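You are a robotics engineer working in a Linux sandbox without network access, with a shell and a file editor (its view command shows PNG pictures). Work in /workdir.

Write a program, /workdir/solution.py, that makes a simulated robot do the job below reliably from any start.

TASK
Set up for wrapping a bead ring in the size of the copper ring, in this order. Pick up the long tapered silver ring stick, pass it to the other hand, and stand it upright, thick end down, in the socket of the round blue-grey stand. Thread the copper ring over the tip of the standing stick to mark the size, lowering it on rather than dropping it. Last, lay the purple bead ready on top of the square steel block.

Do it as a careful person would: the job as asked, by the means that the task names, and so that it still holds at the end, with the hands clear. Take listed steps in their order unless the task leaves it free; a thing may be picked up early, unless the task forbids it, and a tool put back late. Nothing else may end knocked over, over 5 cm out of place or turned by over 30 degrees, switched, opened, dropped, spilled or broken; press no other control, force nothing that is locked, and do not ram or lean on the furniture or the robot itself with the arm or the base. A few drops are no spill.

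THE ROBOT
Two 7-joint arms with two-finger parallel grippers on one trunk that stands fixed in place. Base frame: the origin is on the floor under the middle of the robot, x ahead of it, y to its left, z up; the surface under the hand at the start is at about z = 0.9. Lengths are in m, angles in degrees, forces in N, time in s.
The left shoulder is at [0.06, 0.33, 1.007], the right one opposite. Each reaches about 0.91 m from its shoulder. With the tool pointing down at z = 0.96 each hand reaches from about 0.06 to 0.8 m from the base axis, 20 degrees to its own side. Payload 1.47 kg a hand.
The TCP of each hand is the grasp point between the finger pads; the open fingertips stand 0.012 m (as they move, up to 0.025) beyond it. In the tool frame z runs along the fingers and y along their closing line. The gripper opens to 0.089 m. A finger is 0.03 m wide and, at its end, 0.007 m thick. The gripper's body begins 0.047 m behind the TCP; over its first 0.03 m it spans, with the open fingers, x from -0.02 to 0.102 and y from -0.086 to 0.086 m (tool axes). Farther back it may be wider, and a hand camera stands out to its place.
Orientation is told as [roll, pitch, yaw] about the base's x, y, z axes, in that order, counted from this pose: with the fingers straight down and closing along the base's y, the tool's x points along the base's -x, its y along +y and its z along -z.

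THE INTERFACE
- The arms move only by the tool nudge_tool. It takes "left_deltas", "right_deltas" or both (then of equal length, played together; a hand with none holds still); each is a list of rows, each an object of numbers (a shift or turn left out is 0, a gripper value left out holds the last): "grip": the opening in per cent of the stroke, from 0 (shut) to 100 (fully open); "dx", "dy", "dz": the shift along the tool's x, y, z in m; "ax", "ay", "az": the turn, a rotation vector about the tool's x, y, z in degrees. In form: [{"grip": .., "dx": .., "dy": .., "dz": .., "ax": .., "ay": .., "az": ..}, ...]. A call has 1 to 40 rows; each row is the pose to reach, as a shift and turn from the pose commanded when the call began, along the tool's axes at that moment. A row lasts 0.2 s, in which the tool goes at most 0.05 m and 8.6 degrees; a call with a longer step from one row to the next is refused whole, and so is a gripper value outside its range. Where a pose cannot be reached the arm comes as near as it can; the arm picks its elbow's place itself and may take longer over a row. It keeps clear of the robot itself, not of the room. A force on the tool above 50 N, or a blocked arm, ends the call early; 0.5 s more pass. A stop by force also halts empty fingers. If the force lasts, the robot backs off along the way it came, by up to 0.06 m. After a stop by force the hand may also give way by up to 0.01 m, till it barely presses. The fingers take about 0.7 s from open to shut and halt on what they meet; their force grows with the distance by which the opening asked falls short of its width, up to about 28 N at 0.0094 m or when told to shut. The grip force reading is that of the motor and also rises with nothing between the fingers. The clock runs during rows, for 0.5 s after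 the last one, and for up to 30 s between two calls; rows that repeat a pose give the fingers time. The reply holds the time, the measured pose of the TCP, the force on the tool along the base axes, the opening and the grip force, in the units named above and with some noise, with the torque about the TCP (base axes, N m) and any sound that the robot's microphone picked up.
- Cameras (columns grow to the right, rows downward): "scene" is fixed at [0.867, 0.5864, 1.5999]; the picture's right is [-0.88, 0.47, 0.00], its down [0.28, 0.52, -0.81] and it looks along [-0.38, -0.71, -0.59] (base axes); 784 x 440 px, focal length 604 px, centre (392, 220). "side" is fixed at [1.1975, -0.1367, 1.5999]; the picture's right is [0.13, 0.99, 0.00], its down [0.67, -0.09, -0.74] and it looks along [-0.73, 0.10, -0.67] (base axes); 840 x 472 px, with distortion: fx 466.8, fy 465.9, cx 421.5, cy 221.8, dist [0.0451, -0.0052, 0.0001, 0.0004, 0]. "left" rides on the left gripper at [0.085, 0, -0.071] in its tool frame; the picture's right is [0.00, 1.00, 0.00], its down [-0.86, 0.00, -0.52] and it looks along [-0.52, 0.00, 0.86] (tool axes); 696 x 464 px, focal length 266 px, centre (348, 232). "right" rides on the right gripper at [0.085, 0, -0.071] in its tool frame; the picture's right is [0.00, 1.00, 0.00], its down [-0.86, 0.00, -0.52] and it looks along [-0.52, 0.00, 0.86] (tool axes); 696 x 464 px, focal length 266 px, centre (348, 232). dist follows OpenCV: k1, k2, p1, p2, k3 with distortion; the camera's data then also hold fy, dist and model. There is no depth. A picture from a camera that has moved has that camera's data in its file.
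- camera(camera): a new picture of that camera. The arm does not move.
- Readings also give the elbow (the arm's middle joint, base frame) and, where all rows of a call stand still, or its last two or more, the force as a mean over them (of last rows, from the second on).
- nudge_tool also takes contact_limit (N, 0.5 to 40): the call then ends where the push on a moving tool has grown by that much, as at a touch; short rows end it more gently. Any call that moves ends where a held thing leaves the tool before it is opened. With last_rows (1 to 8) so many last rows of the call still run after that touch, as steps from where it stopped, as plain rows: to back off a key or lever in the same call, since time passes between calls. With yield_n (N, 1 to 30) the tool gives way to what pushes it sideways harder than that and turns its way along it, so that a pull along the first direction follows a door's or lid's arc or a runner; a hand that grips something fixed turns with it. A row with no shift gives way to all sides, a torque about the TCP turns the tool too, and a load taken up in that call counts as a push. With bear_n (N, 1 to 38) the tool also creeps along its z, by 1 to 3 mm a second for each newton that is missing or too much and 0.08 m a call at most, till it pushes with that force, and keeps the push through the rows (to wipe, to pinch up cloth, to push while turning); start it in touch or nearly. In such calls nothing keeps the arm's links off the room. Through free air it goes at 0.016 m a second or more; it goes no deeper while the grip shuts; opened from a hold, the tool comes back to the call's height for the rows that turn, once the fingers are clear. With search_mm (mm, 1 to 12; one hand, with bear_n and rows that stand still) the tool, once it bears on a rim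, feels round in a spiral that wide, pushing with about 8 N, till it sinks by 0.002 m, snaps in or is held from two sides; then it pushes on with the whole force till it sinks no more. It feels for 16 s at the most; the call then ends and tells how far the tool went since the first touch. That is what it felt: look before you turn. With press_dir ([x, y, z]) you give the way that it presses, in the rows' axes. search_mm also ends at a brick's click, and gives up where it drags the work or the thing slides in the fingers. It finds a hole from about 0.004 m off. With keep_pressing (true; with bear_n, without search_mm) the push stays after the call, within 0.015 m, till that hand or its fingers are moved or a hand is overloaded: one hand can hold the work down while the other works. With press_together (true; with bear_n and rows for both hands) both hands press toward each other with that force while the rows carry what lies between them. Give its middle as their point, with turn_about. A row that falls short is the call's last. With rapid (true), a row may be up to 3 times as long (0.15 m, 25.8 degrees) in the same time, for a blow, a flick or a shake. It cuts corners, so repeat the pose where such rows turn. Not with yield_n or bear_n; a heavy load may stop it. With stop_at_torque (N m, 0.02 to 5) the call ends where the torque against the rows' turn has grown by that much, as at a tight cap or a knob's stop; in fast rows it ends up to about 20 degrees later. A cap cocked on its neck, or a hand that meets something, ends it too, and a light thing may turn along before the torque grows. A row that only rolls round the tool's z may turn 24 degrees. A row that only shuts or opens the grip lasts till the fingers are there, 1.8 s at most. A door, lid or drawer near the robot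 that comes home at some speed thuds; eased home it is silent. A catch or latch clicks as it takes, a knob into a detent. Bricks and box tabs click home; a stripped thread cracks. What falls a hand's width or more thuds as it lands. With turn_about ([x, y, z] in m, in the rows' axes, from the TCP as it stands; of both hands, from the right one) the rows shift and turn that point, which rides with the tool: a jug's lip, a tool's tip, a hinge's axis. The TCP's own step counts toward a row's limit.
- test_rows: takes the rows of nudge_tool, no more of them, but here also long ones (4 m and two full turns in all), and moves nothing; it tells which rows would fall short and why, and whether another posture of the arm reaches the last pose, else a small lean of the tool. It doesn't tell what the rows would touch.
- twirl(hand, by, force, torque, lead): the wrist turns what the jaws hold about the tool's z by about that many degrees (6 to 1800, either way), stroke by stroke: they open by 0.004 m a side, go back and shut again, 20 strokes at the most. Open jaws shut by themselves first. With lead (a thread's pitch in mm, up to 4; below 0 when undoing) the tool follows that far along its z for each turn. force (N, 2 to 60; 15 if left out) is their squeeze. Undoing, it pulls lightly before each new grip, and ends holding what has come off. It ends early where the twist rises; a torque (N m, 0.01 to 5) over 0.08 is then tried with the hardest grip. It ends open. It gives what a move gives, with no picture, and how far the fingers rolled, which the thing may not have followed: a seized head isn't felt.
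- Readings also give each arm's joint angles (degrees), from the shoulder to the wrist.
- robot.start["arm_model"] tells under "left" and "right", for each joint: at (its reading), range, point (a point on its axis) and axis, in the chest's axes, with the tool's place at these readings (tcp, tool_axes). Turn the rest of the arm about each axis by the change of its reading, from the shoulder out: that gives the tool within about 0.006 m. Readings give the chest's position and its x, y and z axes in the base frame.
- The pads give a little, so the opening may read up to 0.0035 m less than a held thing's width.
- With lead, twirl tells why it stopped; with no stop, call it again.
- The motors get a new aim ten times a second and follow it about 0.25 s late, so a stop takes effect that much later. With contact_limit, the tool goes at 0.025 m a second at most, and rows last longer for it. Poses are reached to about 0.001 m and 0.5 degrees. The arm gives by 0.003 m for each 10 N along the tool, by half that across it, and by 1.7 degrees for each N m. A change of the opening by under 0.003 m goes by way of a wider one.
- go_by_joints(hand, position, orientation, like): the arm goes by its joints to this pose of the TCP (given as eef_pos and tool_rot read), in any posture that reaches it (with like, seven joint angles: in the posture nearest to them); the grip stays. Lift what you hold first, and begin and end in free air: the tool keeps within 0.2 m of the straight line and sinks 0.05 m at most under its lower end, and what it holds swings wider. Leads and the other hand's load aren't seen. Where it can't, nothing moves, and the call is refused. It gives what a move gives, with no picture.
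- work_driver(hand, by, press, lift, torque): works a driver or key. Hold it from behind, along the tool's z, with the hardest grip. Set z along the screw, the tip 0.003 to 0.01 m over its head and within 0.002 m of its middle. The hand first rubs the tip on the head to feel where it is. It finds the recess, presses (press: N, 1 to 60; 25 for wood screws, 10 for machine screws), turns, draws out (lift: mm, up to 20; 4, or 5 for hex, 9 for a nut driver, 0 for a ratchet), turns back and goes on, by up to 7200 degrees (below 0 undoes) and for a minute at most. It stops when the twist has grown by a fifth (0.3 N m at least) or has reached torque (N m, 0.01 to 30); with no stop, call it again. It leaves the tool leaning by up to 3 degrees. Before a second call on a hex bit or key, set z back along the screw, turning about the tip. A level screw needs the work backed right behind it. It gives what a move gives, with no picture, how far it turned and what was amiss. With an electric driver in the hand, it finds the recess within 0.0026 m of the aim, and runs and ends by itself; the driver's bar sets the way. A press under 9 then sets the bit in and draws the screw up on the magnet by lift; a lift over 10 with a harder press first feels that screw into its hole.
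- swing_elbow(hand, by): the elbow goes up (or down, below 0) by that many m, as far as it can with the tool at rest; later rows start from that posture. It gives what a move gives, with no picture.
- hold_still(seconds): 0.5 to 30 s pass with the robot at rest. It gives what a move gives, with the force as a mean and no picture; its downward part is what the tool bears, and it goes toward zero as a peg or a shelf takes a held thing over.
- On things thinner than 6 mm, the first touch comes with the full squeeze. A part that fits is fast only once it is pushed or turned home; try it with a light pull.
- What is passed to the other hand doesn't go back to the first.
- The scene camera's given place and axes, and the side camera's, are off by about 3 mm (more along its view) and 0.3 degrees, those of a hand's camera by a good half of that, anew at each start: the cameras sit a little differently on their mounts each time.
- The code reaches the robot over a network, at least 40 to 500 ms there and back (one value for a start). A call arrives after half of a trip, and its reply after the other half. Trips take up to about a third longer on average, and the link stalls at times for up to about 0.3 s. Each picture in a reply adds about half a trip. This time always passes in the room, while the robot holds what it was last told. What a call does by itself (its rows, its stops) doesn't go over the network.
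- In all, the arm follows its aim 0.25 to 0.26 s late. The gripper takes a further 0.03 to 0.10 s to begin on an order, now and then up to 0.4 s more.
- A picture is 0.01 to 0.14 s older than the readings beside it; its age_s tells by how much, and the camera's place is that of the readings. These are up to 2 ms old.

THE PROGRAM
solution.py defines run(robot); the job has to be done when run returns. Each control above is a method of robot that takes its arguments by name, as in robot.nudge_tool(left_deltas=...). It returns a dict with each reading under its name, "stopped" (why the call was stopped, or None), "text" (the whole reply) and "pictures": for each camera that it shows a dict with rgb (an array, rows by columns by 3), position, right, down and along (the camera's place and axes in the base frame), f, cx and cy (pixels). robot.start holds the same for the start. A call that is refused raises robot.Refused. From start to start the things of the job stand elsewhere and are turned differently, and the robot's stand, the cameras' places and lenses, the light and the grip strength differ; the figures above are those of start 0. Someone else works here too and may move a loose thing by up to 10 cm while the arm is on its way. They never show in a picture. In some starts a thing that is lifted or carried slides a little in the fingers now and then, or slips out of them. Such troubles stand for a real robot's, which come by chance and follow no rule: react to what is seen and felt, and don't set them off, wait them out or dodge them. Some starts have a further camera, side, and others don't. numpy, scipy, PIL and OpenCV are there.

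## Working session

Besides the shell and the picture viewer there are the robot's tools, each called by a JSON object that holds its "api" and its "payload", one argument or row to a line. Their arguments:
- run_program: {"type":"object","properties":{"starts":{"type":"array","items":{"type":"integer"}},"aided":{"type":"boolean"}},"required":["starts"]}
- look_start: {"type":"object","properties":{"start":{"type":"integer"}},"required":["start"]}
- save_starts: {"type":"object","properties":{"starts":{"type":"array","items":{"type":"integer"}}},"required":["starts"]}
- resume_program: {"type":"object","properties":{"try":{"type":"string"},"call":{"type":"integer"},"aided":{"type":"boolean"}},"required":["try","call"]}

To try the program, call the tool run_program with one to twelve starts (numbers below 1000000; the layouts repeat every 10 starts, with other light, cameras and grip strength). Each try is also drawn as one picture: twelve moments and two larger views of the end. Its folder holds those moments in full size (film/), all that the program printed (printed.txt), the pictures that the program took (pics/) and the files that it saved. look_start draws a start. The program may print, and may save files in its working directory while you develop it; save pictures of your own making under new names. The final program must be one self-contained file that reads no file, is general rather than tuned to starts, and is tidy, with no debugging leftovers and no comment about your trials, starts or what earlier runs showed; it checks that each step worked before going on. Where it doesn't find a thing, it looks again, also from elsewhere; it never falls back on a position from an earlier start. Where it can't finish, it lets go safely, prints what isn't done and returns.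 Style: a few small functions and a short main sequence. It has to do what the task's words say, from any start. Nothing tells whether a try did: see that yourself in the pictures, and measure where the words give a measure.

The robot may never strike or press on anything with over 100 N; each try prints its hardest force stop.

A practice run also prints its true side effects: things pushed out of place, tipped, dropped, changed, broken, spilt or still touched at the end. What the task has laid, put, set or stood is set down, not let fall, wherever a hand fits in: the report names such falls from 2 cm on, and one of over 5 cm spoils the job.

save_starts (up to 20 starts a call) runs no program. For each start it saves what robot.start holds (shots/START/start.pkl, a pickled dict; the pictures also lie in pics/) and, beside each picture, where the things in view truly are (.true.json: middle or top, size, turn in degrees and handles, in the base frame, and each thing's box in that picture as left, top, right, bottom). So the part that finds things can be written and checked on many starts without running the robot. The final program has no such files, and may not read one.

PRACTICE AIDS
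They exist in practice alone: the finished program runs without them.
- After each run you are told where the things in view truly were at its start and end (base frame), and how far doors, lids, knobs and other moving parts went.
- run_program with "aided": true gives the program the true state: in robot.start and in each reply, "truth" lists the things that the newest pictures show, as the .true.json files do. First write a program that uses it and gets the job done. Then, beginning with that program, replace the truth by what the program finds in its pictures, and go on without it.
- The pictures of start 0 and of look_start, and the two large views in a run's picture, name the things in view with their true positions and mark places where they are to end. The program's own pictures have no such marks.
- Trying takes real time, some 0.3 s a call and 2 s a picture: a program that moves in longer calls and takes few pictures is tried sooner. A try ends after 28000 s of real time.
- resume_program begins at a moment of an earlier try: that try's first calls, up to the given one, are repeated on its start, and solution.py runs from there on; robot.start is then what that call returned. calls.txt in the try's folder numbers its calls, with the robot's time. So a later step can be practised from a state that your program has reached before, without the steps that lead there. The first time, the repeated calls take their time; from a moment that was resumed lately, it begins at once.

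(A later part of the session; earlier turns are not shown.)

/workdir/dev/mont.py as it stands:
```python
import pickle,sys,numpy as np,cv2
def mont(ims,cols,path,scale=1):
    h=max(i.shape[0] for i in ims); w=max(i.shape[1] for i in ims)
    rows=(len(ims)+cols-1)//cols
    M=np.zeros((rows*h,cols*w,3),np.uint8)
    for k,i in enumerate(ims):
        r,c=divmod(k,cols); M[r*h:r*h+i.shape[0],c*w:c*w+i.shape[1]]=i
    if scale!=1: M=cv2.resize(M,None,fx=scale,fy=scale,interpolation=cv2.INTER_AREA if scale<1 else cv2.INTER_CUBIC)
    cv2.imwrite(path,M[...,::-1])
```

View /workdir/dev/a.png

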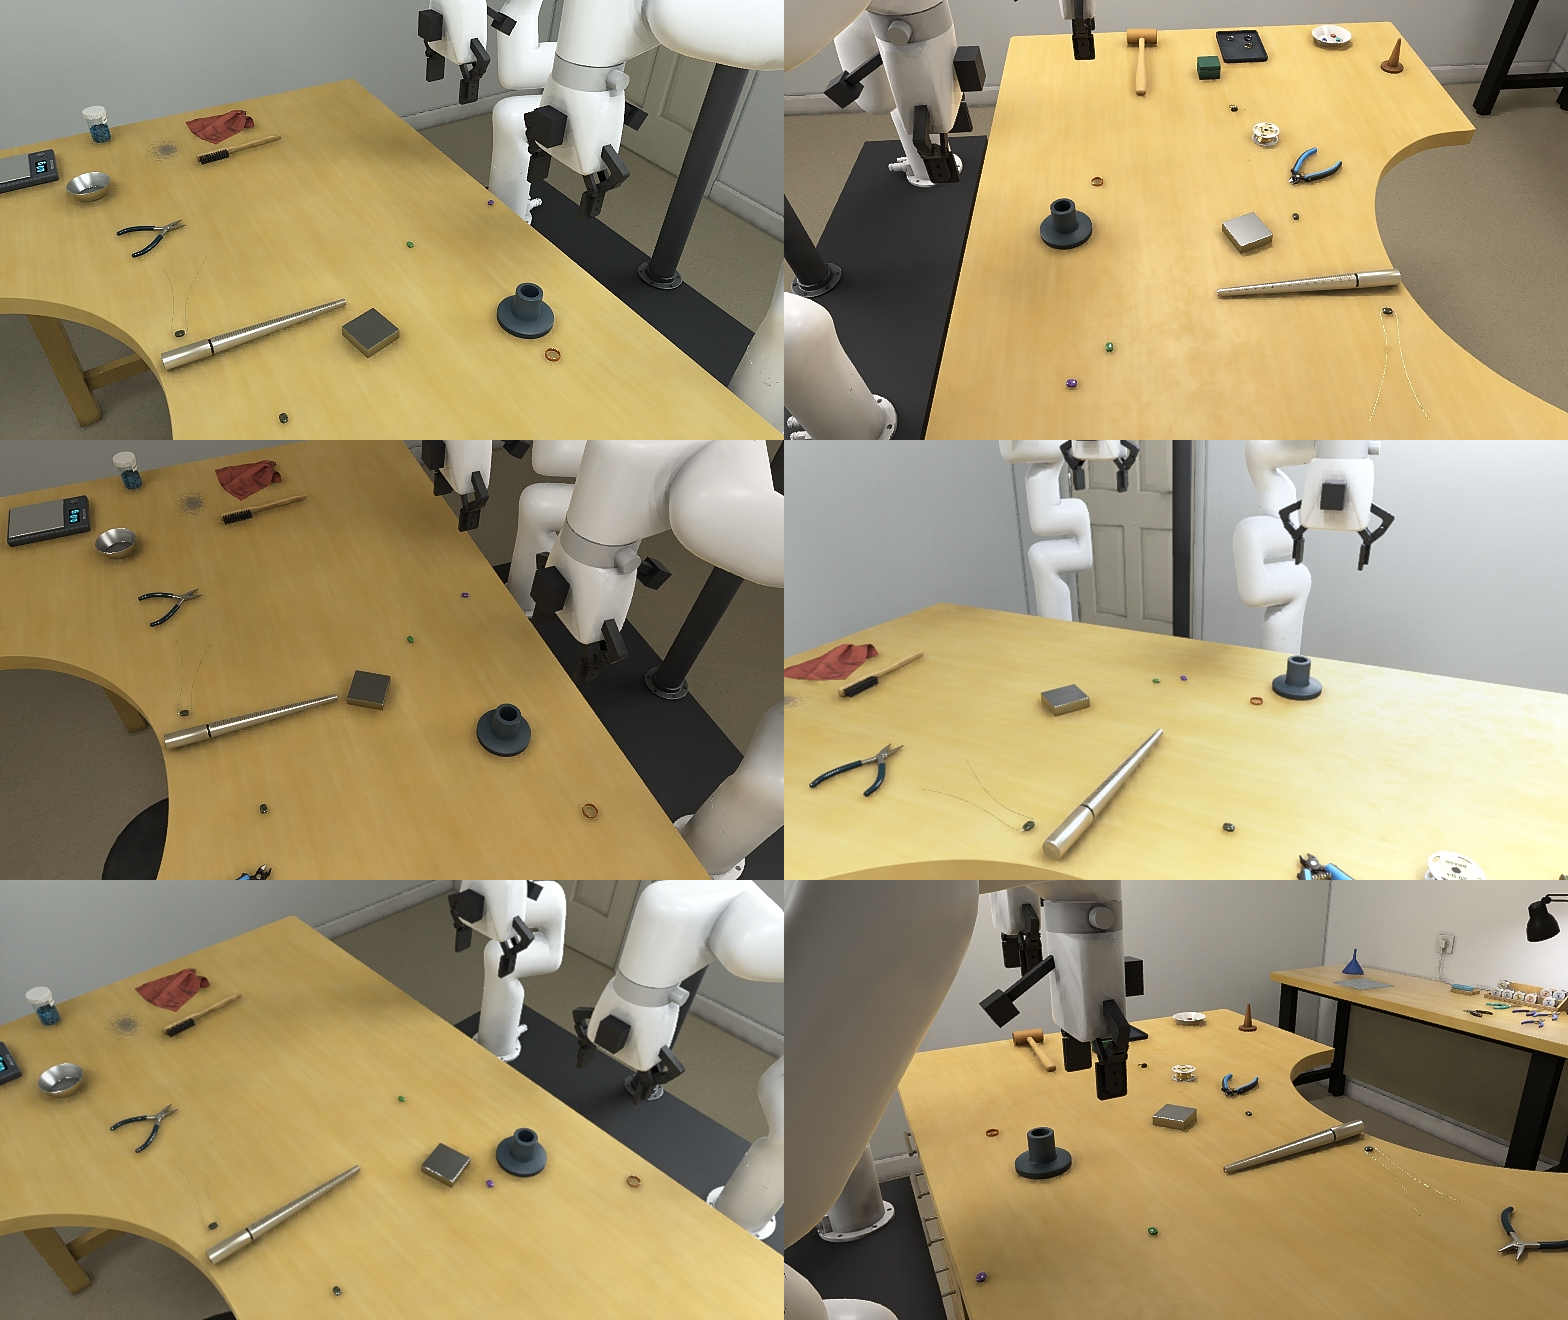

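View /workdir/dev/b.png

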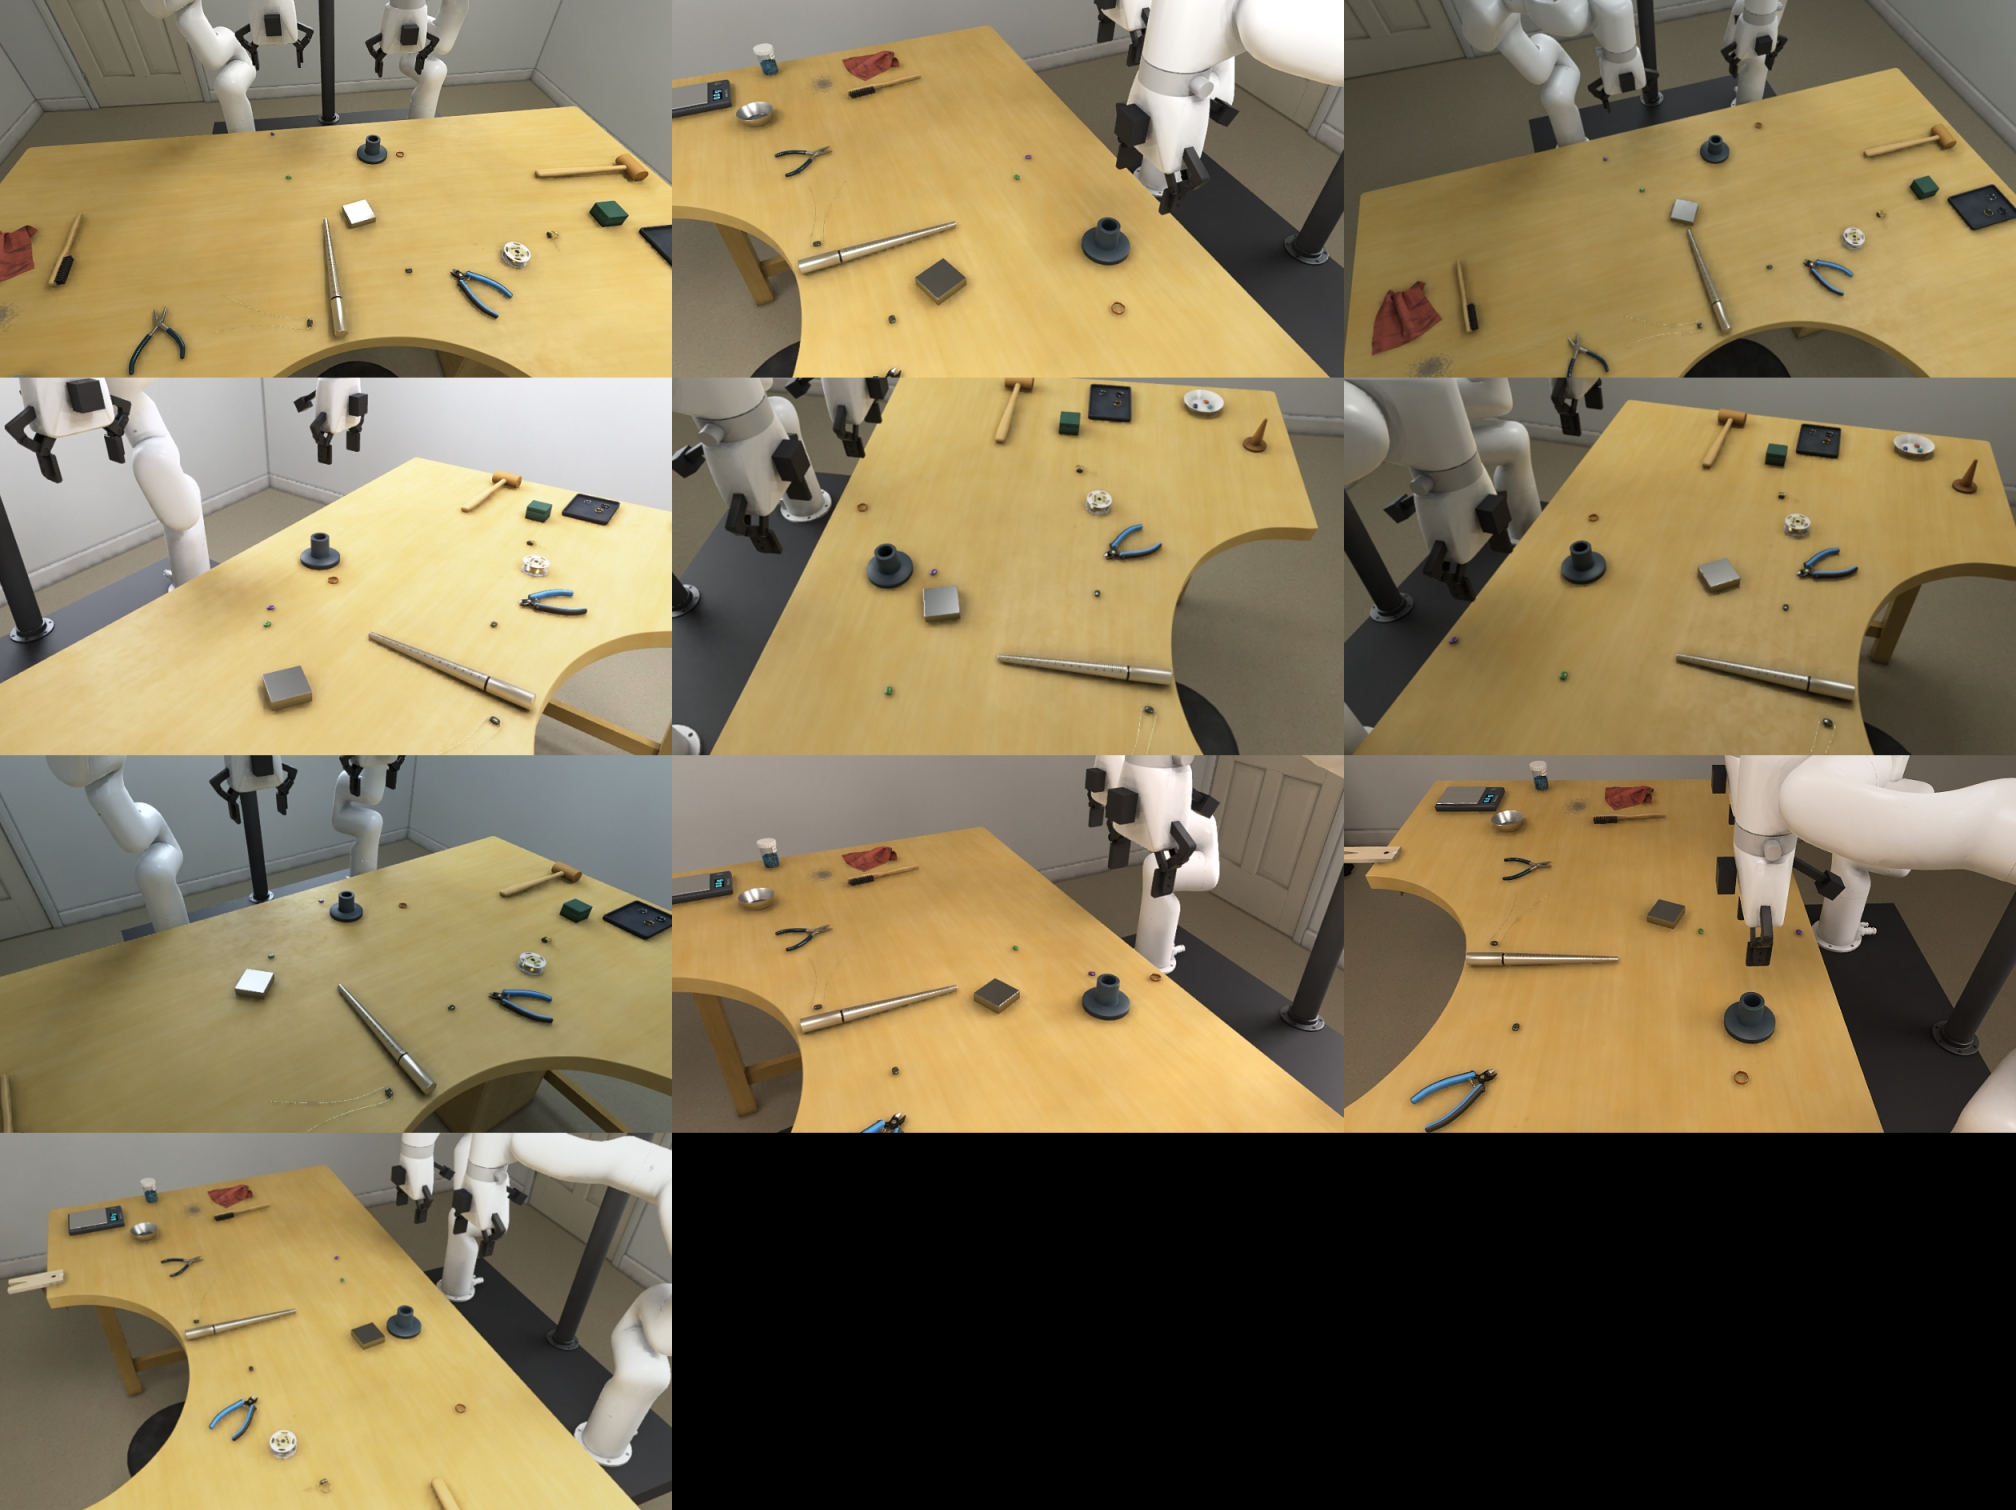

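View /workdir/dev/d.png

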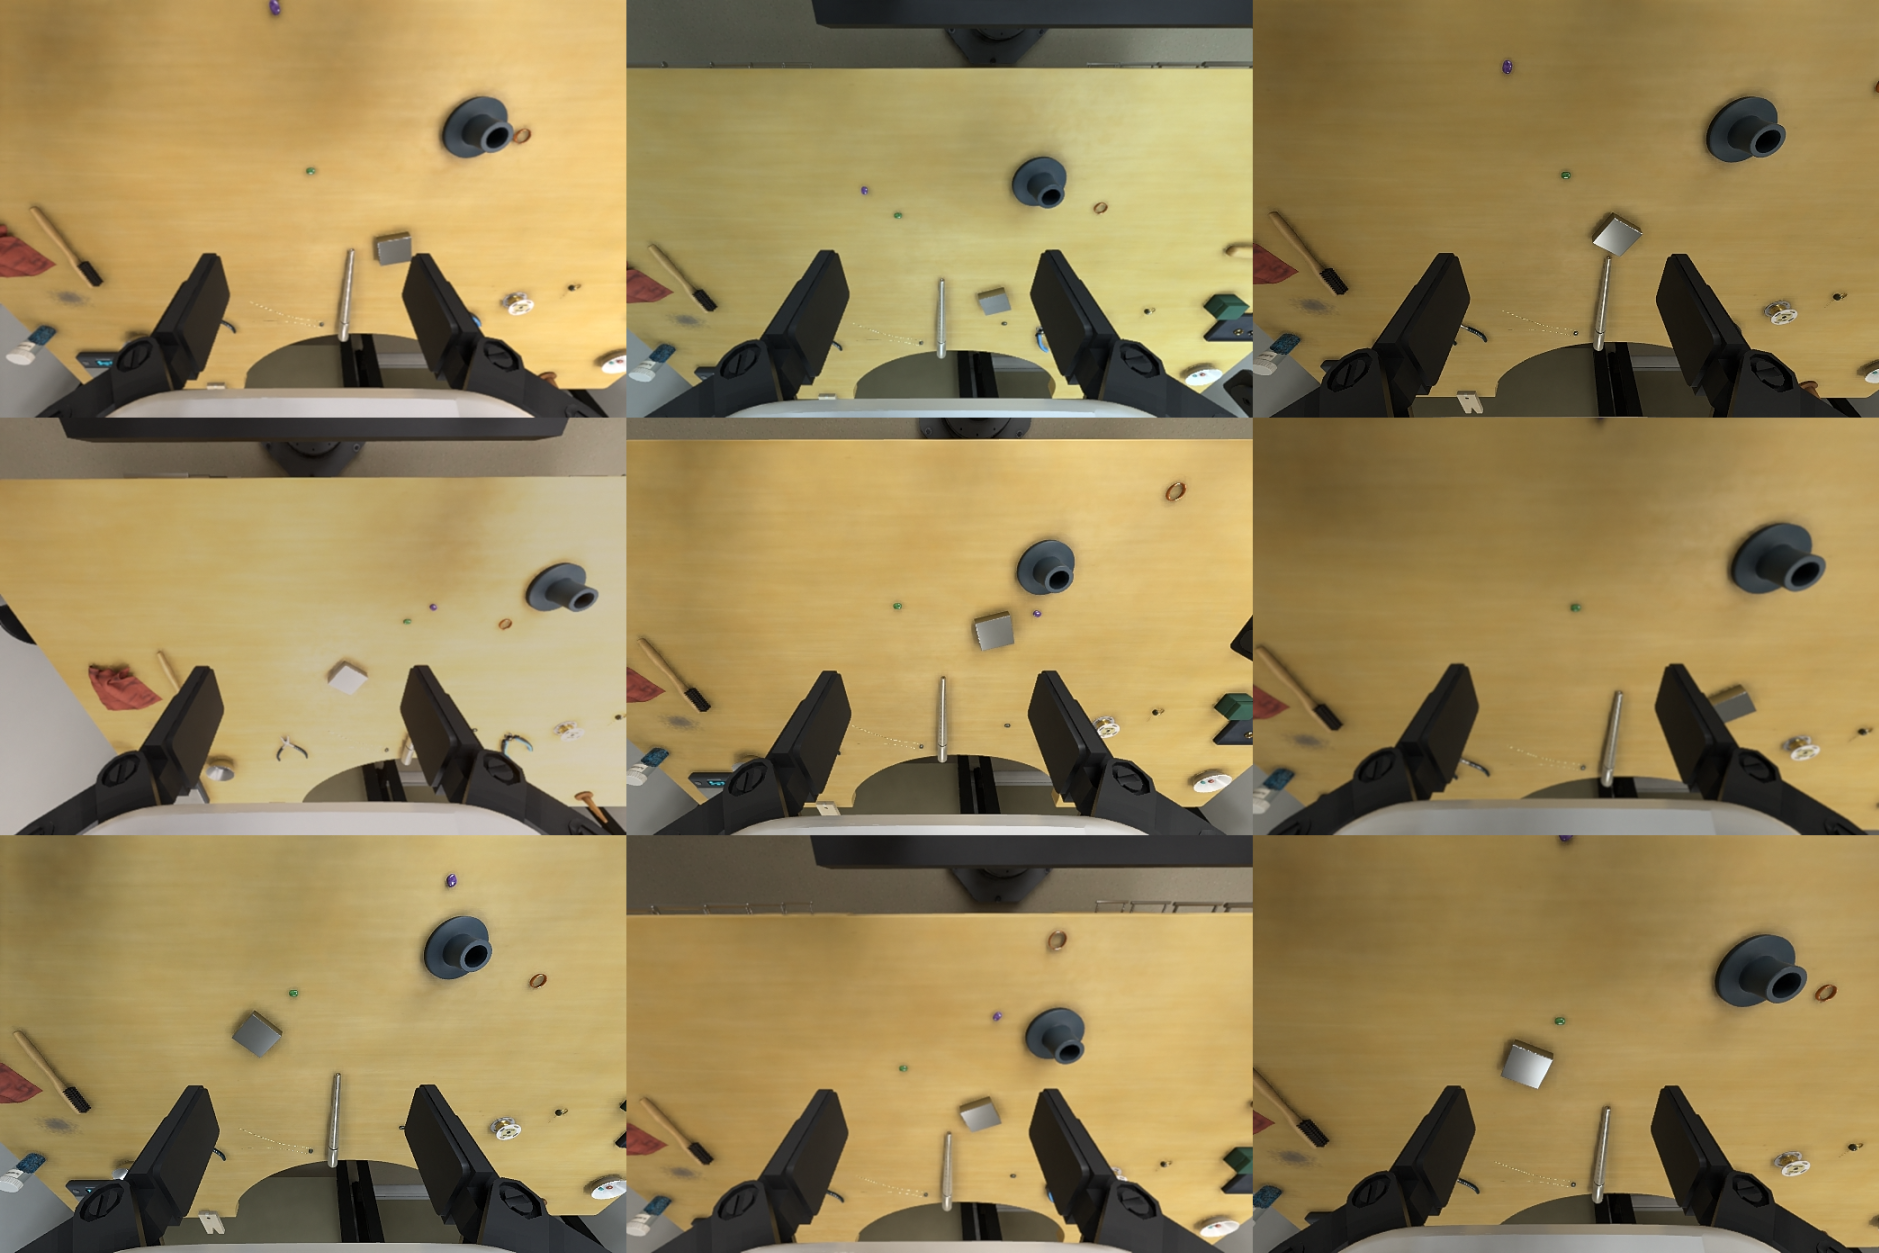

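```bash
cd /workdir/dev; cat > kin.py <<'EOF'
import numpy as np, cv2, pickle
from scipy.spatial.transform import Rotation as Rot
R0 = np.diag([-1.0, 1.0, -1.0])
UP = np.array([0.0, 0.0, 1.0])
def unit(v):
    v=np.asarray(v,float); return v/np.linalg.norm(v,axis=-1,keepdims=True)
def tool(azimuth, lean, camera_up=True):
    """fingers lean from straight down toward azimuth; camera on the upper (leading) or lower side"""
    R = Rot.from_euler('yz', [-lean, azimuth], degrees=True).as_matrix() @ R0
    return R @ np.diag([-1.,-1.,1.]) if camera_up else R
class Chain:
    def __init__(s, start, side):
        m=start['arm_model'][side]; C=np.array(start['chest axes']).T; c=np.array(start['chest position'])
        s.at=np.radians(m['at']); s.lo,s.hi=np.radians(m['range']).T
        s.pt=np.array(m['point'])@C.T+c; s.ax=unit(np.array(m['axis'])@C.T)
        s.tcp=C@np.array(m['tcp'])+c; s.R=Rot.from_matrix(C@np.array(m['tool_axes']).T).as_matrix()
        s.K=np.array([np.cross(np.eye(3),a) for a in s.ax])
    def fk(s,q):
        q=np.atleast_2d(q); n=len(q); R=np.tile(np.eye(3),(n,1,1)); t=np.zeros((n,3)); P=[];A=[]
        for j in range(7):
            P.append(R@s.pt[j]+t); A.append(R@s.ax[j]); d=(q[:,j]-s.at[j])[:,None,None]
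            R=R@(np.eye(3)+np.sin(d)*s.K[j]+(1-np.cos(d))*(s.K[j]@s.K[j])); t=P[-1]-R@s.pt[j]
        return R@s.tcp+t, R@s.R, np.stack(P,1), np.stack(A,1)
    def ik(s,p,R,q,iters=40,margin=0.12):
        q=np.array(np.atleast_2d(q),float)
        for i in range(iters):
            pp,RR,P,A=s.fk(q)
            e=np.hstack([p-pp,0.3*Rot.from_matrix(R@RR.transpose(0,2,1)).as_rotvec()])
            J=np.concatenate([np.cross(A,pp[:,None]-P),0.3*A],2)
            dq=(J@np.linalg.solve(J.transpose(0,2,1)@J+1e-4*np.eye(6),e[...,None]))[...,0]
            dq*=np.minimum(1,0.5/(np.abs(dq).max(1,keepdims=True)+1e-9))
            q=np.clip(q+dq,s.lo+margin,s.hi-margin)
        return q,np.linalg.norm(e,axis=1)<5e-4
EOF
python3 -c "
from kin import *
import time
np.set_printoptions(precision=3,suppress=True,linewidth=150)
s=pickle.load(open('../shots/0/start.pkl','rb')); s1=pickle.load(open('../shots/3/start.pkl','rb'))
for side in ('left','right'):
    c=Chain(s,side); print(c.fk(np.radians(s1[side+'_joint angles']))[:2], s1[side+'_eef_pos'])
    print(c.fk(np.zeros(7)))
print(tool(0,30,True),tool(0,30,False))
c=Chain(s,'right'); t=time.time()
q,ok=c.ik(np.array([.77,-.086,.92]),tool(0,35),np.random.uniform(c.lo,c.hi,(100,7))*.5); print(time.time()-t,ok.sum()); print(np.degrees(q[ok][:10]))
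"
python3 - <<'EOF'
import pickle,cv2
for i,c,b in ((5,'scene',(190,0,400,240)),(1,'scene',(20,0,240,200)),(8,'side',(440,0,660,280))):
    im=pickle.load(open(f'../shots/{i}/start.pkl','rb'))['pictures'][c]['rgb']
    cv2.imwrite(f'g{i}.png',cv2.resize(im[b[1]:b[3],b[0]:b[2],::-1],None,fx=4,fy=4,interpolation=cv2.INTER_CUBIC))
EOF
```

```text
(array([[0.427, 0.466, 1.151]]), array([[[-1.   , -0.   ,  0.001],
        [-0.   ,  1.   ,  0.001],
        [-0.001,  0.001, -1.   ]]])) [0.4266, 0.4657, 1.1503]
(array([[-0.041,  0.33 ,  1.889]]), array([[[-1., -0., -0.],
        [ 0., -1.,  0.],
        [-0.,  0.,  1.]]]), array([[[ 0.06 ,  0.33 ,  1.007],
        [ 0.06 ,  0.33 ,  1.007],
        [ 0.06 ,  0.33 ,  1.3  ],
        [ 0.113,  0.33 ,  1.3  ],
        [ 0.035,  0.33 ,  1.642],
        [ 0.035,  0.33 ,  1.642],
        [-0.041,  0.33 ,  1.739]]]), array([[[ 0.,  0., -1.],
        [ 0.,  1.,  0.],
        [ 0., -0., -1.],
        [ 0.,  1., -0.],
        [ 0., -0., -1.],
        [ 0.,  1., -0.],
        [ 0., -0., -1.]]]))
(array([[ 0.32 , -0.005,  1.237]]), array([[[-1.   ,  0.001, -0.001],
        [ 0.001,  1.   ,  0.   ],
        [ 0.001,  0.   , -1.   ]]])) [0.3204, -0.0051, 1.2367]
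(array([[-0.041, -0.33 ,  1.889]]), array([[[-1., -0.,  0.],
        [ 0., -1., -0.],
        [ 0., -0.,  1.]]]), array([[[ 0.06 , -0.33 ,  1.007],
        [ 0.06 , -0.33 ,  1.007],
        [ 0.06 , -0.33 ,  1.3  ],
        [ 0.113, -0.33 ,  1.3  ],
        [ 0.035, -0.33 ,  1.642],
        [ 0.035, -0.33 ,  1.642],
        [-0.041, -0.33 ,  1.739]]]), array([[[ 0.,  0.,  1.],
        [ 0.,  1.,  0.],
        [ 0., -0.,  1.],
        [ 0.,  1., -0.],
        [ 0., -0.,  1.],
        [ 0.,  1., -0.],
        [ 0., -0.,  1.]]]))
[[ 0.866  0.     0.5  ]
 [ 0.    -1.     0.   ]
 [ 0.5    0.    -0.866]] [[-0.866  0.     0.5  ]
 [ 0.     1.     0.   ]
 [-0.5    0.    -0.866]]
0.057579755783081055 56
[[  30.076   39.156  -12.313   83.827  -11.848   25.49    31.973]
 [  51.104   46.501  -40.44    82.972   26.518   27.564    8.617]
 [  31.835   39.402  -14.551   83.92    -9.095   25.282   30.284]
 [-144.843  -40.034  161.209   84.019   -3.684   25.035   26.935]
 [  29.361   39.071  -11.403   83.783  -12.948   25.589   32.645]
 [  26.971   38.847   -8.352   83.614  -16.559   25.977   34.832]
 [  36.193   40.244  -20.107   84.049   -1.974   24.998   25.877]
 [   5.554   40.812   20.561   81.162  -45.864   33.078   50.777]
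 [-116.971  -59.719  116.418   79.97    57.768   38.247   -6.419]
 [  33.786   39.736  -17.035   83.997   -5.96    25.112   28.349]]
```

View /workdir/dev/g5.png

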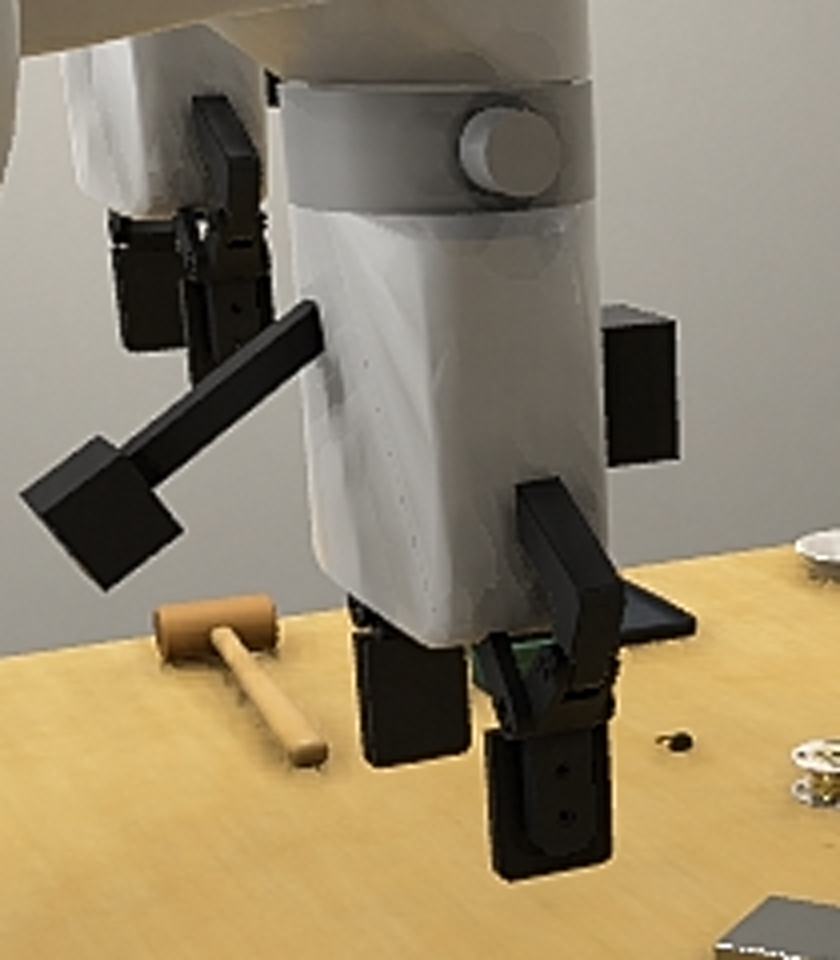

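```bash
cd /workdir/dev; cat > probe_lib.py <<'EOF'
def rot_of(r, side):
    return Rot.from_euler('xyz', r[side+'_tool_rot'], degrees=True).as_matrix() @ R0
def rpy(R): return Rot.from_matrix(R@R0.T).as_euler('xyz',degrees=True).tolist()
class Bot:
    def __init__(s, robot):
        s.robot=robot; s.r=robot.start; s.n=0
        s.ch={k:Chain(START if 'arm_model' not in robot.start else robot.start,k) for k in ('left','right')}
        s.rng=np.random.default_rng(0)
    def pose(s,side): return np.array(s.r[side+'_eef_pos']),rot_of(s.r,side)
    def q(s,side): return np.radians(s.r[side+'_joint angles'])
    def say(s,side,tag):
        r=s.r; print(tag,side,r['time'],r[side+'_eef_pos'],r[side+'_tool_rot'],'F',r[side+'_force'],'T',r[side+'_wrist_torque'],'w',r[side+'_gripper_width'],r[side+'_finger_force'],'q',r[side+'_joint angles'],r['stopped'])
    def line(s,side,p=None,R=None,grip=None,step=0.04,hold=1,**kw):
        p0,Rn=s.pose(side); p=p0 if p is None else np.array(p,float); R=Rn if R is None else R
        d=Rn.T@(p-p0); a=Rot.from_matrix(Rn.T@R).as_rotvec(degrees=True)
        n=int(max(1,np.ceil(max(np.linalg.norm(d)/step,np.linalg.norm(a)/7))))
        rows=[dict(zip(('dx','dy','dz','ax','ay','az'),map(float,np.r_[d,a]*min(1,k/n)))) for k in range(1,n+1+hold)]
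        if grip is not None:
            for w in rows: w['grip']=grip
        s.r=s.robot.nudge_tool(**{side+'_deltas':rows},**kw); s.say(side,'line'); return s.r
    def joint(s,side,p,R):
        c=s.ch[side]; q0=s.q(side)
        seeds=np.vstack([q0,q0+s.rng.normal(0,0.8,(150,7))*[.7,.5,.7,.5,1,1,3]])
        q,ok=c.ik(np.array(p,float),R,seeds); q=q[ok]
        P=c.fk(q)[2]
        cost=np.linalg.norm((q-q0)*[1,1,1,1,.6,.6,.2],axis=1)+10*np.maximum(0,1.15-P[:,3,2])
        q=q[np.argmin(cost)]; print('plan',np.degrees(q).round(1))
        try: s.r=s.robot.go_by_joints(hand=side,position=list(map(float,p)),orientation=rpy(R),like=np.degrees(q).tolist())
        except s.robot.Refused as e: print('REFUSED',e)
        s.say(side,'joint')
    def snap(s,cam,tag=''):
        r=s.robot.camera(camera=cam); s.r=r if 'left_eef_pos' in r else s.r
        pic=r['pictures'][cam]; s.n+=1
        pickle.dump(dict(pic=pic,r={k:v for k,v in s.r.items() if k!='pictures' and not isinstance(v,dict)}),open(f's{s.n:02d}_{cam}_{tag}.pkl','wb')); return pic
def truth(r,name):
    for t in r['truth']:
        if t['name']==name and 'centre' in t: return t
EOF
cat > p1.py <<'EOF'
def run(robot):
    b=Bot(robot); print(type(robot.start['truth']), robot.start['truth'])
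    r=b.line('left',[0.40,0.10,1.15],grip=26,hold=4); print(r['text'], list(r['pictures']), list(r))
    # right camera looks at the left gripper along +y
    R=tool(90,90-31,False)
    cam=np.array([0.38,-0.10,1.22])
    b.joint('right',cam-R@[0.085,0,-0.071],R); print(b.r['text'])
    b.snap('right','gripper'); print(b.r['text'])
    b.snap('left','g26')
    b.line('left',grip=0,hold=4); b.snap('right','gripper0'); b.snap('left','g0')
    b.line('left',[0.36,0.30,1.2],grip=100)
    b.joint('right',[0.72,-0.086,1.0],tool(10,31,True)); b.snap('right','stick')
    b.line('right',[0.77,-0.086,0.95],tool(0,35,True)); b.snap('right','stick2')
    b.line('right',[0.66,-0.086,0.97],tool(0,31,True)); b.snap('right','stick3')
    b.line('right',[0.55,-0.002,0.98],tool(0,31,True)); b.snap('right','block')
    b.line('right',[0.31,0.08,1.03],tool(0,31,True)); b.snap('right','stand')
    b.line('right',[0.30,-0.15,1.05],tool(0,0,True)); b.line('right',[0.206,-0.213,0.96],tool(0,0,True)); b.snap('right','bead')
    b.line('right',[0.30,-0.3,1.15],tool(0,0,True))
    b.line('left',[0.362,0.17,1.0]); b.snap('left','ring')
    b.line('left',[0.362,0.19,0.95]); b.snap('left','ring2')
EOF
cat kin.py probe_lib.py p1.py > ../solution.py
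```

```text
(no output)
```

{"api": "run_program", "payload": {
  "starts": [0],
  "aided": true
}}

```text
start 0: the program ran to its end; ended at 32 s after 26 calls; force stops 0; side effects: none; picture: runs/002_start0/film.png
truly, at the start (base frame, m): ring stick middle [0.737, -0.086, 0.91], turned 90.0 degrees; ring stick stand socket top [0.35, 0.08, 0.912], turned -90.0 degrees; copper ring middle [0.362, 0.162, 0.903], turned -112.0 degrees; amethyst bead middle [0.206, -0.213, 0.903], turned -151.0 degrees; steel bench block top [0.586, -0.002, 0.919], turned 5.0 degrees; ring stick stand middle [0.35, 0.08, 0.93], turned -90.0 degrees; jade bead middle [0.42, -0.17, 0.903], turned -90.0 degrees; steel bench block middle [0.586, -0.002, 0.909], turned 13.0 degrees
truly, at the end (base frame, m): ring stick middle [0.737, -0.086, 0.91], turned 90.0 degrees; ring stick stand socket top [0.35, 0.08, 0.912], turned -90.0 degrees; copper ring middle [0.362, 0.162, 0.903], turned -112.0 degrees; amethyst bead middle [0.206, -0.213, 0.903], turned -151.0 degrees; steel bench block top [0.586, -0.002, 0.919], turned 5.0 degrees; ring stick stand middle [0.35, 0.08, 0.93], turned -90.0 degrees; steel bench block middle [0.586, -0.002, 0.909], turned 13.0 degrees; jade bead middle [0.42, -0.17, 0.903], turned -90.0 degrees; brass wire spool middle [0.752, 0.32, 0.911], turned -90.0 degrees; stone bead middle [0.757, 0.078, 0.903], turned -94.0 degrees; wrapped bead ring middle [0.705, 0.437, 0.904], turned -90.0 degrees; wire nippers handle middle [0.805, 0.226, 0.907], turned to 20.0 degrees (shut 20.0, open 0.0)
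truly, parts that move: wire nippers handle turns from 20 (shut) to 0 (open) degrees: 20 at the start, 20 to 20 on the way, 20 at the end; chain-nose pliers handle turns from 34 (shut) to 0 (open) degrees: 34 at the start, 34 to 34 on the way, 34 at the end
0.0686, 0.3512, 1.3041]
right_eef_pos: [0.3798, 0.0042, 1.2562]
right_tool_rot: [-0.2, -59.1, 89.9]
right_force: [-0.1, 0.4, -0.8]
right_wrist_torque: [-0.01, -0.02, 0.01]
right_gripper_width: 0.0884
right_finger_force: 0.1
right_joint angles: [64.1, -29.3, -26.8, 117.3, 39.3, 55.5, 113.1]
right_elbow: [0.0399, -0.4319, 1.2845]
chest position: [0.0002, 0.0, 1.007]
chest axes: [[1.0, 0.0, -0.0001], [0.0, 1.0, 0.0], [0.0001, 0.0, 1.0]]
line left 9.9 [0.4001, 0.1009, 1.1497] [0.1, 0.1, -0.1] F [-0.4, 1.2, -0.2] T [0.0, 0.03, -0.01] w 0.0 22.1 q [61.5, -12.1, -23.4, 98.5, -4.8, 92.8, -141.8] None
line left 12.2 [0.3572, 0.2994, 1.1977] [-0.1, 0.0, -0.1] F [-0.3, 0.6, 0.5] T [-0.02, 0.02, -0.01] w 0.0885 0.0 q [54.6, -34.9, -27.9, 104.1, -16.2, 106.8, -153.8] None
plan [ 47.5  28.3 -31.8  90.3  13.8  35.    3.6]
joint right 15.3 [0.7202, -0.0856, 0.9999] [0.0, 30.9, -170.0] F [0.2, 0.6, 0.6] T [-0.04, -0.01, 0.03] w 0.0884 0.1 q [46.2, 28.0, -30.1, 90.2, 12.4, 35.1, 4.5] None
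line right 16.8 [0.7708, -0.0854, 0.9481] [0.2, 35.0, -179.8] F [0.9, 0.0, -0.3] T [0.03, 0.02, -0.01] w 0.0884 0.0 q [45.4, 41.5, -32.8, 81.8, 13.1, 29.3, 16.2] None
line right 18.3 [0.6589, -0.0853, 0.97] [-0.4, 31.2, 179.7] F [-0.1, 0.7, 0.3] T [0.0, -0.01, -0.01] w 0.0884 0.1 q [64.4, 22.3, -43.8, 106.8, 4.1, 28.1, 23.8] None
line right 20.1 [0.5492, -0.0039, 0.9811] [0.0, 31.0, -180.0] F [-0.7, -0.3, -0.3] T [0.01, -0.04, 0.0] w 0.0884 0.1 q [89.1, 11.5, -53.5, 116.1, -17.2, 33.3, 50.7] None
line right 22.4 [0.3091, 0.0825, 1.0317] [0.0, 31.0, -180.0] F [-0.5, -1.0, 0.4] T [0.0, -0.01, 0.01] w 0.0884 0.1 q [110.8, -10.1, -37.2, 120.5, -40.4, 64.0, 90.6] None
line right 24.5 [0.3015, -0.1512, 1.0503] [0.0, 0.0, -179.9] F [0.5, -0.2, -0.5] T [-0.04, 0.02, 0.0] w 0.0884 0.0 q [100.1, -53.2, -40.5, 132.2, -31.4, 92.7, 71.3] None
line right 26.1 [0.2064, -0.2117, 0.9596] [0.1, 0.0, -179.9] F [-1.0, -0.1, 0.6] T [0.01, 0.01, -0.02] w 0.0884 0.1 q [87.5, -76.6, -31.7, 160.1, -30.9, 93.7, 77.0] None
line right 28.2 [0.3012, -0.3005, 1.1511] [-0.1, -0.1, 179.8] F [1.3, 0.2, -0.2] T [-0.01, -0.01, 0.01] w 0.0884 0.0 q [90.5, -64.3, -31.0, 117.6, -32.0, 118.9, 59.3] None
line left 30.2 [0.3633, 0.1703, 1.0038] [0.1, 0.0, -0.2] F [0.3, -0.5, -0.3] T [0.0, 0.03, 0.0] w 0.0885 0.0 q [57.6, -29.2, -25.0, 135.5, -12.5, 71.8, -140.7] None
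line left 31.6 [0.3618, 0.1893, 0.9494] [0.0, 0.0, -0.1] F [-1.8, 0.1, 0.0] T [0.01, 0.0, 0.01] w 0.0885 0.1 q [55.7, -29.2, -27.7, 144.2, -14.8, 62.9, -142.3] None
```

```bash
cd /workdir/runs/002_start0; ls . pics | head -60; head -c 4500 printed.txt | tail -c 3000; cat calls.txt | cut -c1-200 | head
```

```text
.:
calls.txt
film
film.png
pics
printed.txt
s01_right_gripper.pkl
s02_left_g26.pkl
s03_right_gripper0.pkl
s04_left_g0.pkl
s05_right_stick.pkl
s06_right_stick2.pkl
s07_right_stick3.pkl
s08_right_block.pkl
s09_right_stand.pkl
s10_right_bead.pkl
s11_left_ring.pkl
s12_left_ring2.pkl
solution.py

pics:
000_left.json
000_left.png
000_right.json
000_right.png
000_scene.json
000_scene.png
000_side.json
000_side.png
004_right.json
004_right.png
005_left.json
005_left.png
007_right.json
007_right.png
008_left.json
008_left.png
012_right.json
012_right.png
014_right.json
014_right.png
016_right.json
016_right.png
018_right.json
018_right.png
021_right.json
021_right.png
024_right.json
024_right.png
028_left.json
028_left.png
030_left.json
030_left.png
5, -12.3, -23.3, 98.6, -4.8, 92.8, -141.7]
left_elbow: [0.0686, 0.3512, 1.3041]
right_eef_pos: [0.3552, -0.1646, 1.2098]
right_tool_rot: [0.0, 0.0, 0.0]
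right_force: [0.7, 0.5, -0.2]
right_mean force: [-0.19, -0.11, -0.12]
right_wrist_torque: [-0.01, -0.01, -0.02]
right_gripper_width: 0.0884
right_finger_force: 0.0
right_joint angles: [70.8, -24.2, -27.9, 96.2, -11.4, 105.2, -138.0]
right_elbow: [0.0568, -0.4107, 1.2938]
left joints allow a turn about the tool's z of: [30.0, -320.0]
chest position: [0.0001, 0.0, 1.007]
chest axes: [[1.0, 0.0, 0.0], [0.0, 1.0, 0.0], [0.0, 0.0, 1.0]] [] ['stopped', 'text', 'time', 'left_eef_pos', 'left_tool_rot', 'left_force', 'left_mean force', 'left_wrist_torque', 'left_gripper_width', 'left_finger_force', 'left_joint angles', 'left_elbow', 'right_eef_pos', 'right_tool_rot', 'right_force', 'right_mean force', 'right_wrist_torque', 'right_gripper_width', 'right_finger_force', 'right_joint angles', 'right_elbow', "left joints allow a turn about the tool's z of", 'chest position', 'chest axes', 'truth', 'pictures']
plan [ 67.1 -29.8 -28.8 117.1  37.6  55.  114.2]
joint right 7.6 [0.3798, 0.0042, 1.2562] [-0.2, -59.1, 89.9] F [-0.1, 0.4, -0.8] T [-0.01, -0.02, 0.01] w 0.0884 0.1 q [64.1, -29.3, -26.8, 117.3, 39.3, 55.5, 113.1] None
time: 7.6
left_eef_pos: [0.4002, 0.1009, 1.1496]
left_tool_rot: [0.1, 0.1, -0.1]
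left_force: [-0.3, -0.2, 0.2]
left_wrist_torque: [-0.07, 0.02, -0.01]
left_gripper_width: 0.0227
left_finger_force: 0.1
left_joint angles: [61.5, -12.1, -23.4, 98.5, -4.8, 92.8, -141.8]
left_elbow: [0.0686, 0.3512, 1.3041]
right_eef_pos: [0.3798, 0.0042, 1.2562]
right_tool_rot: [-0.2, -59.1, 89.9]
right_force: [-0.1, 0.4, -0.8]
right_wrist_torque: [-0.01, -0.02, 0.01]
right_gripper_width: 0.0884
right_finger_force: 0.1
right_joint angles: [64.1, -29.3, -26.8, 117.3, 39.3, 55.5, 113.1]
right_elbow: [0.0399, -0.4319, 1.2845]
chest position: [0.0002, 0.0, 1.007]
chest axes: [[1.0, 0.0, -0.0001], [0.0, 1.0, 0.0], [0.0001, 0.0, 1.0]]
time: 7.6
left_eef_pos: [0.4002, 0.1009, 1.1496]
left_tool_rot: [0.1, 0.1, -0.1]
left_force: [-0.3, -0.2, 0.2]
left_wrist_torque: [-0.07, 0.02, -0.01]
left_gripper_width: 0.0227
left_finger_force: 0.1
left_joint angles: [61.5, -12.1, -23.4, 98.5, -4.8, 92.8, -141.8]
left_elbow: [0.0686, 0.3512, 1.3041]
right_eef_pos: [0.3798, 0.0042, 1.2562]
right_tool_rot: [-0.2, -59.1, 89.9]
right_force: [-0.1, 0.4, -0.8]
right_wrist_torque: [-0.01, -0.02, 0.01]
right_gripper_width: 0.0884
right_finger_force: 0.1
right_joint angles: [64.1, -29.3, -26.8, 117.3, 39.3, 55.5, 113.1]
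right_elbow: [0.0399, -0.4319, 1.2845]
chest position: [0.0002, 0.0, 1.007]
chest axes: [[1.0, 0.0, -0.0001], [0.0, 1.0, 0.0], [0.0001, 0.0, 1.0]]
line left 9.9 [0.4001, 0.1009, 1.1497] [0.1, 0.1, -0.1] F [-0.4, 1.2, -0.2] T [0.0, 0.03, -0.01] w 0.0 22.1 q [61.5, -12.1, -23.4, 98.5, -4.8, 92.8, -141.8] None
line left 12.2 [0.3572, 0.2994, 1.1977] [-0.1, 0.0, -0.1] F [-0.3, 0.6, 0.5] T [-0.02, 0.02, -0.01] w 0.0885 0.0 q [54.61 1.8 s nudge_tool
2 7.6 s go_by_joints
3 7.7 s camera
4 7.9 s camera
5 9.9 s nudge_tool
6 10.0 s camera
7 10.2 s camera
8 12.2 s nudge_tool
9 15.3 s go_by_joints
10 15.4 s camera
```

```bash
cd /workdir/dev; python3 -c "
from mont import *
import glob
fs=sorted(glob.glob('../runs/002_start0/s*.pkl'))
I=[pickle.load(open(f,'rb'))['pic']['rgb'] for f in fs]
mont(I[:4],2,'a.png'); mont(I[4:8],2,'b.png'); mont(I[8:],2,'c.png')
"
```

```text
(no output)
```

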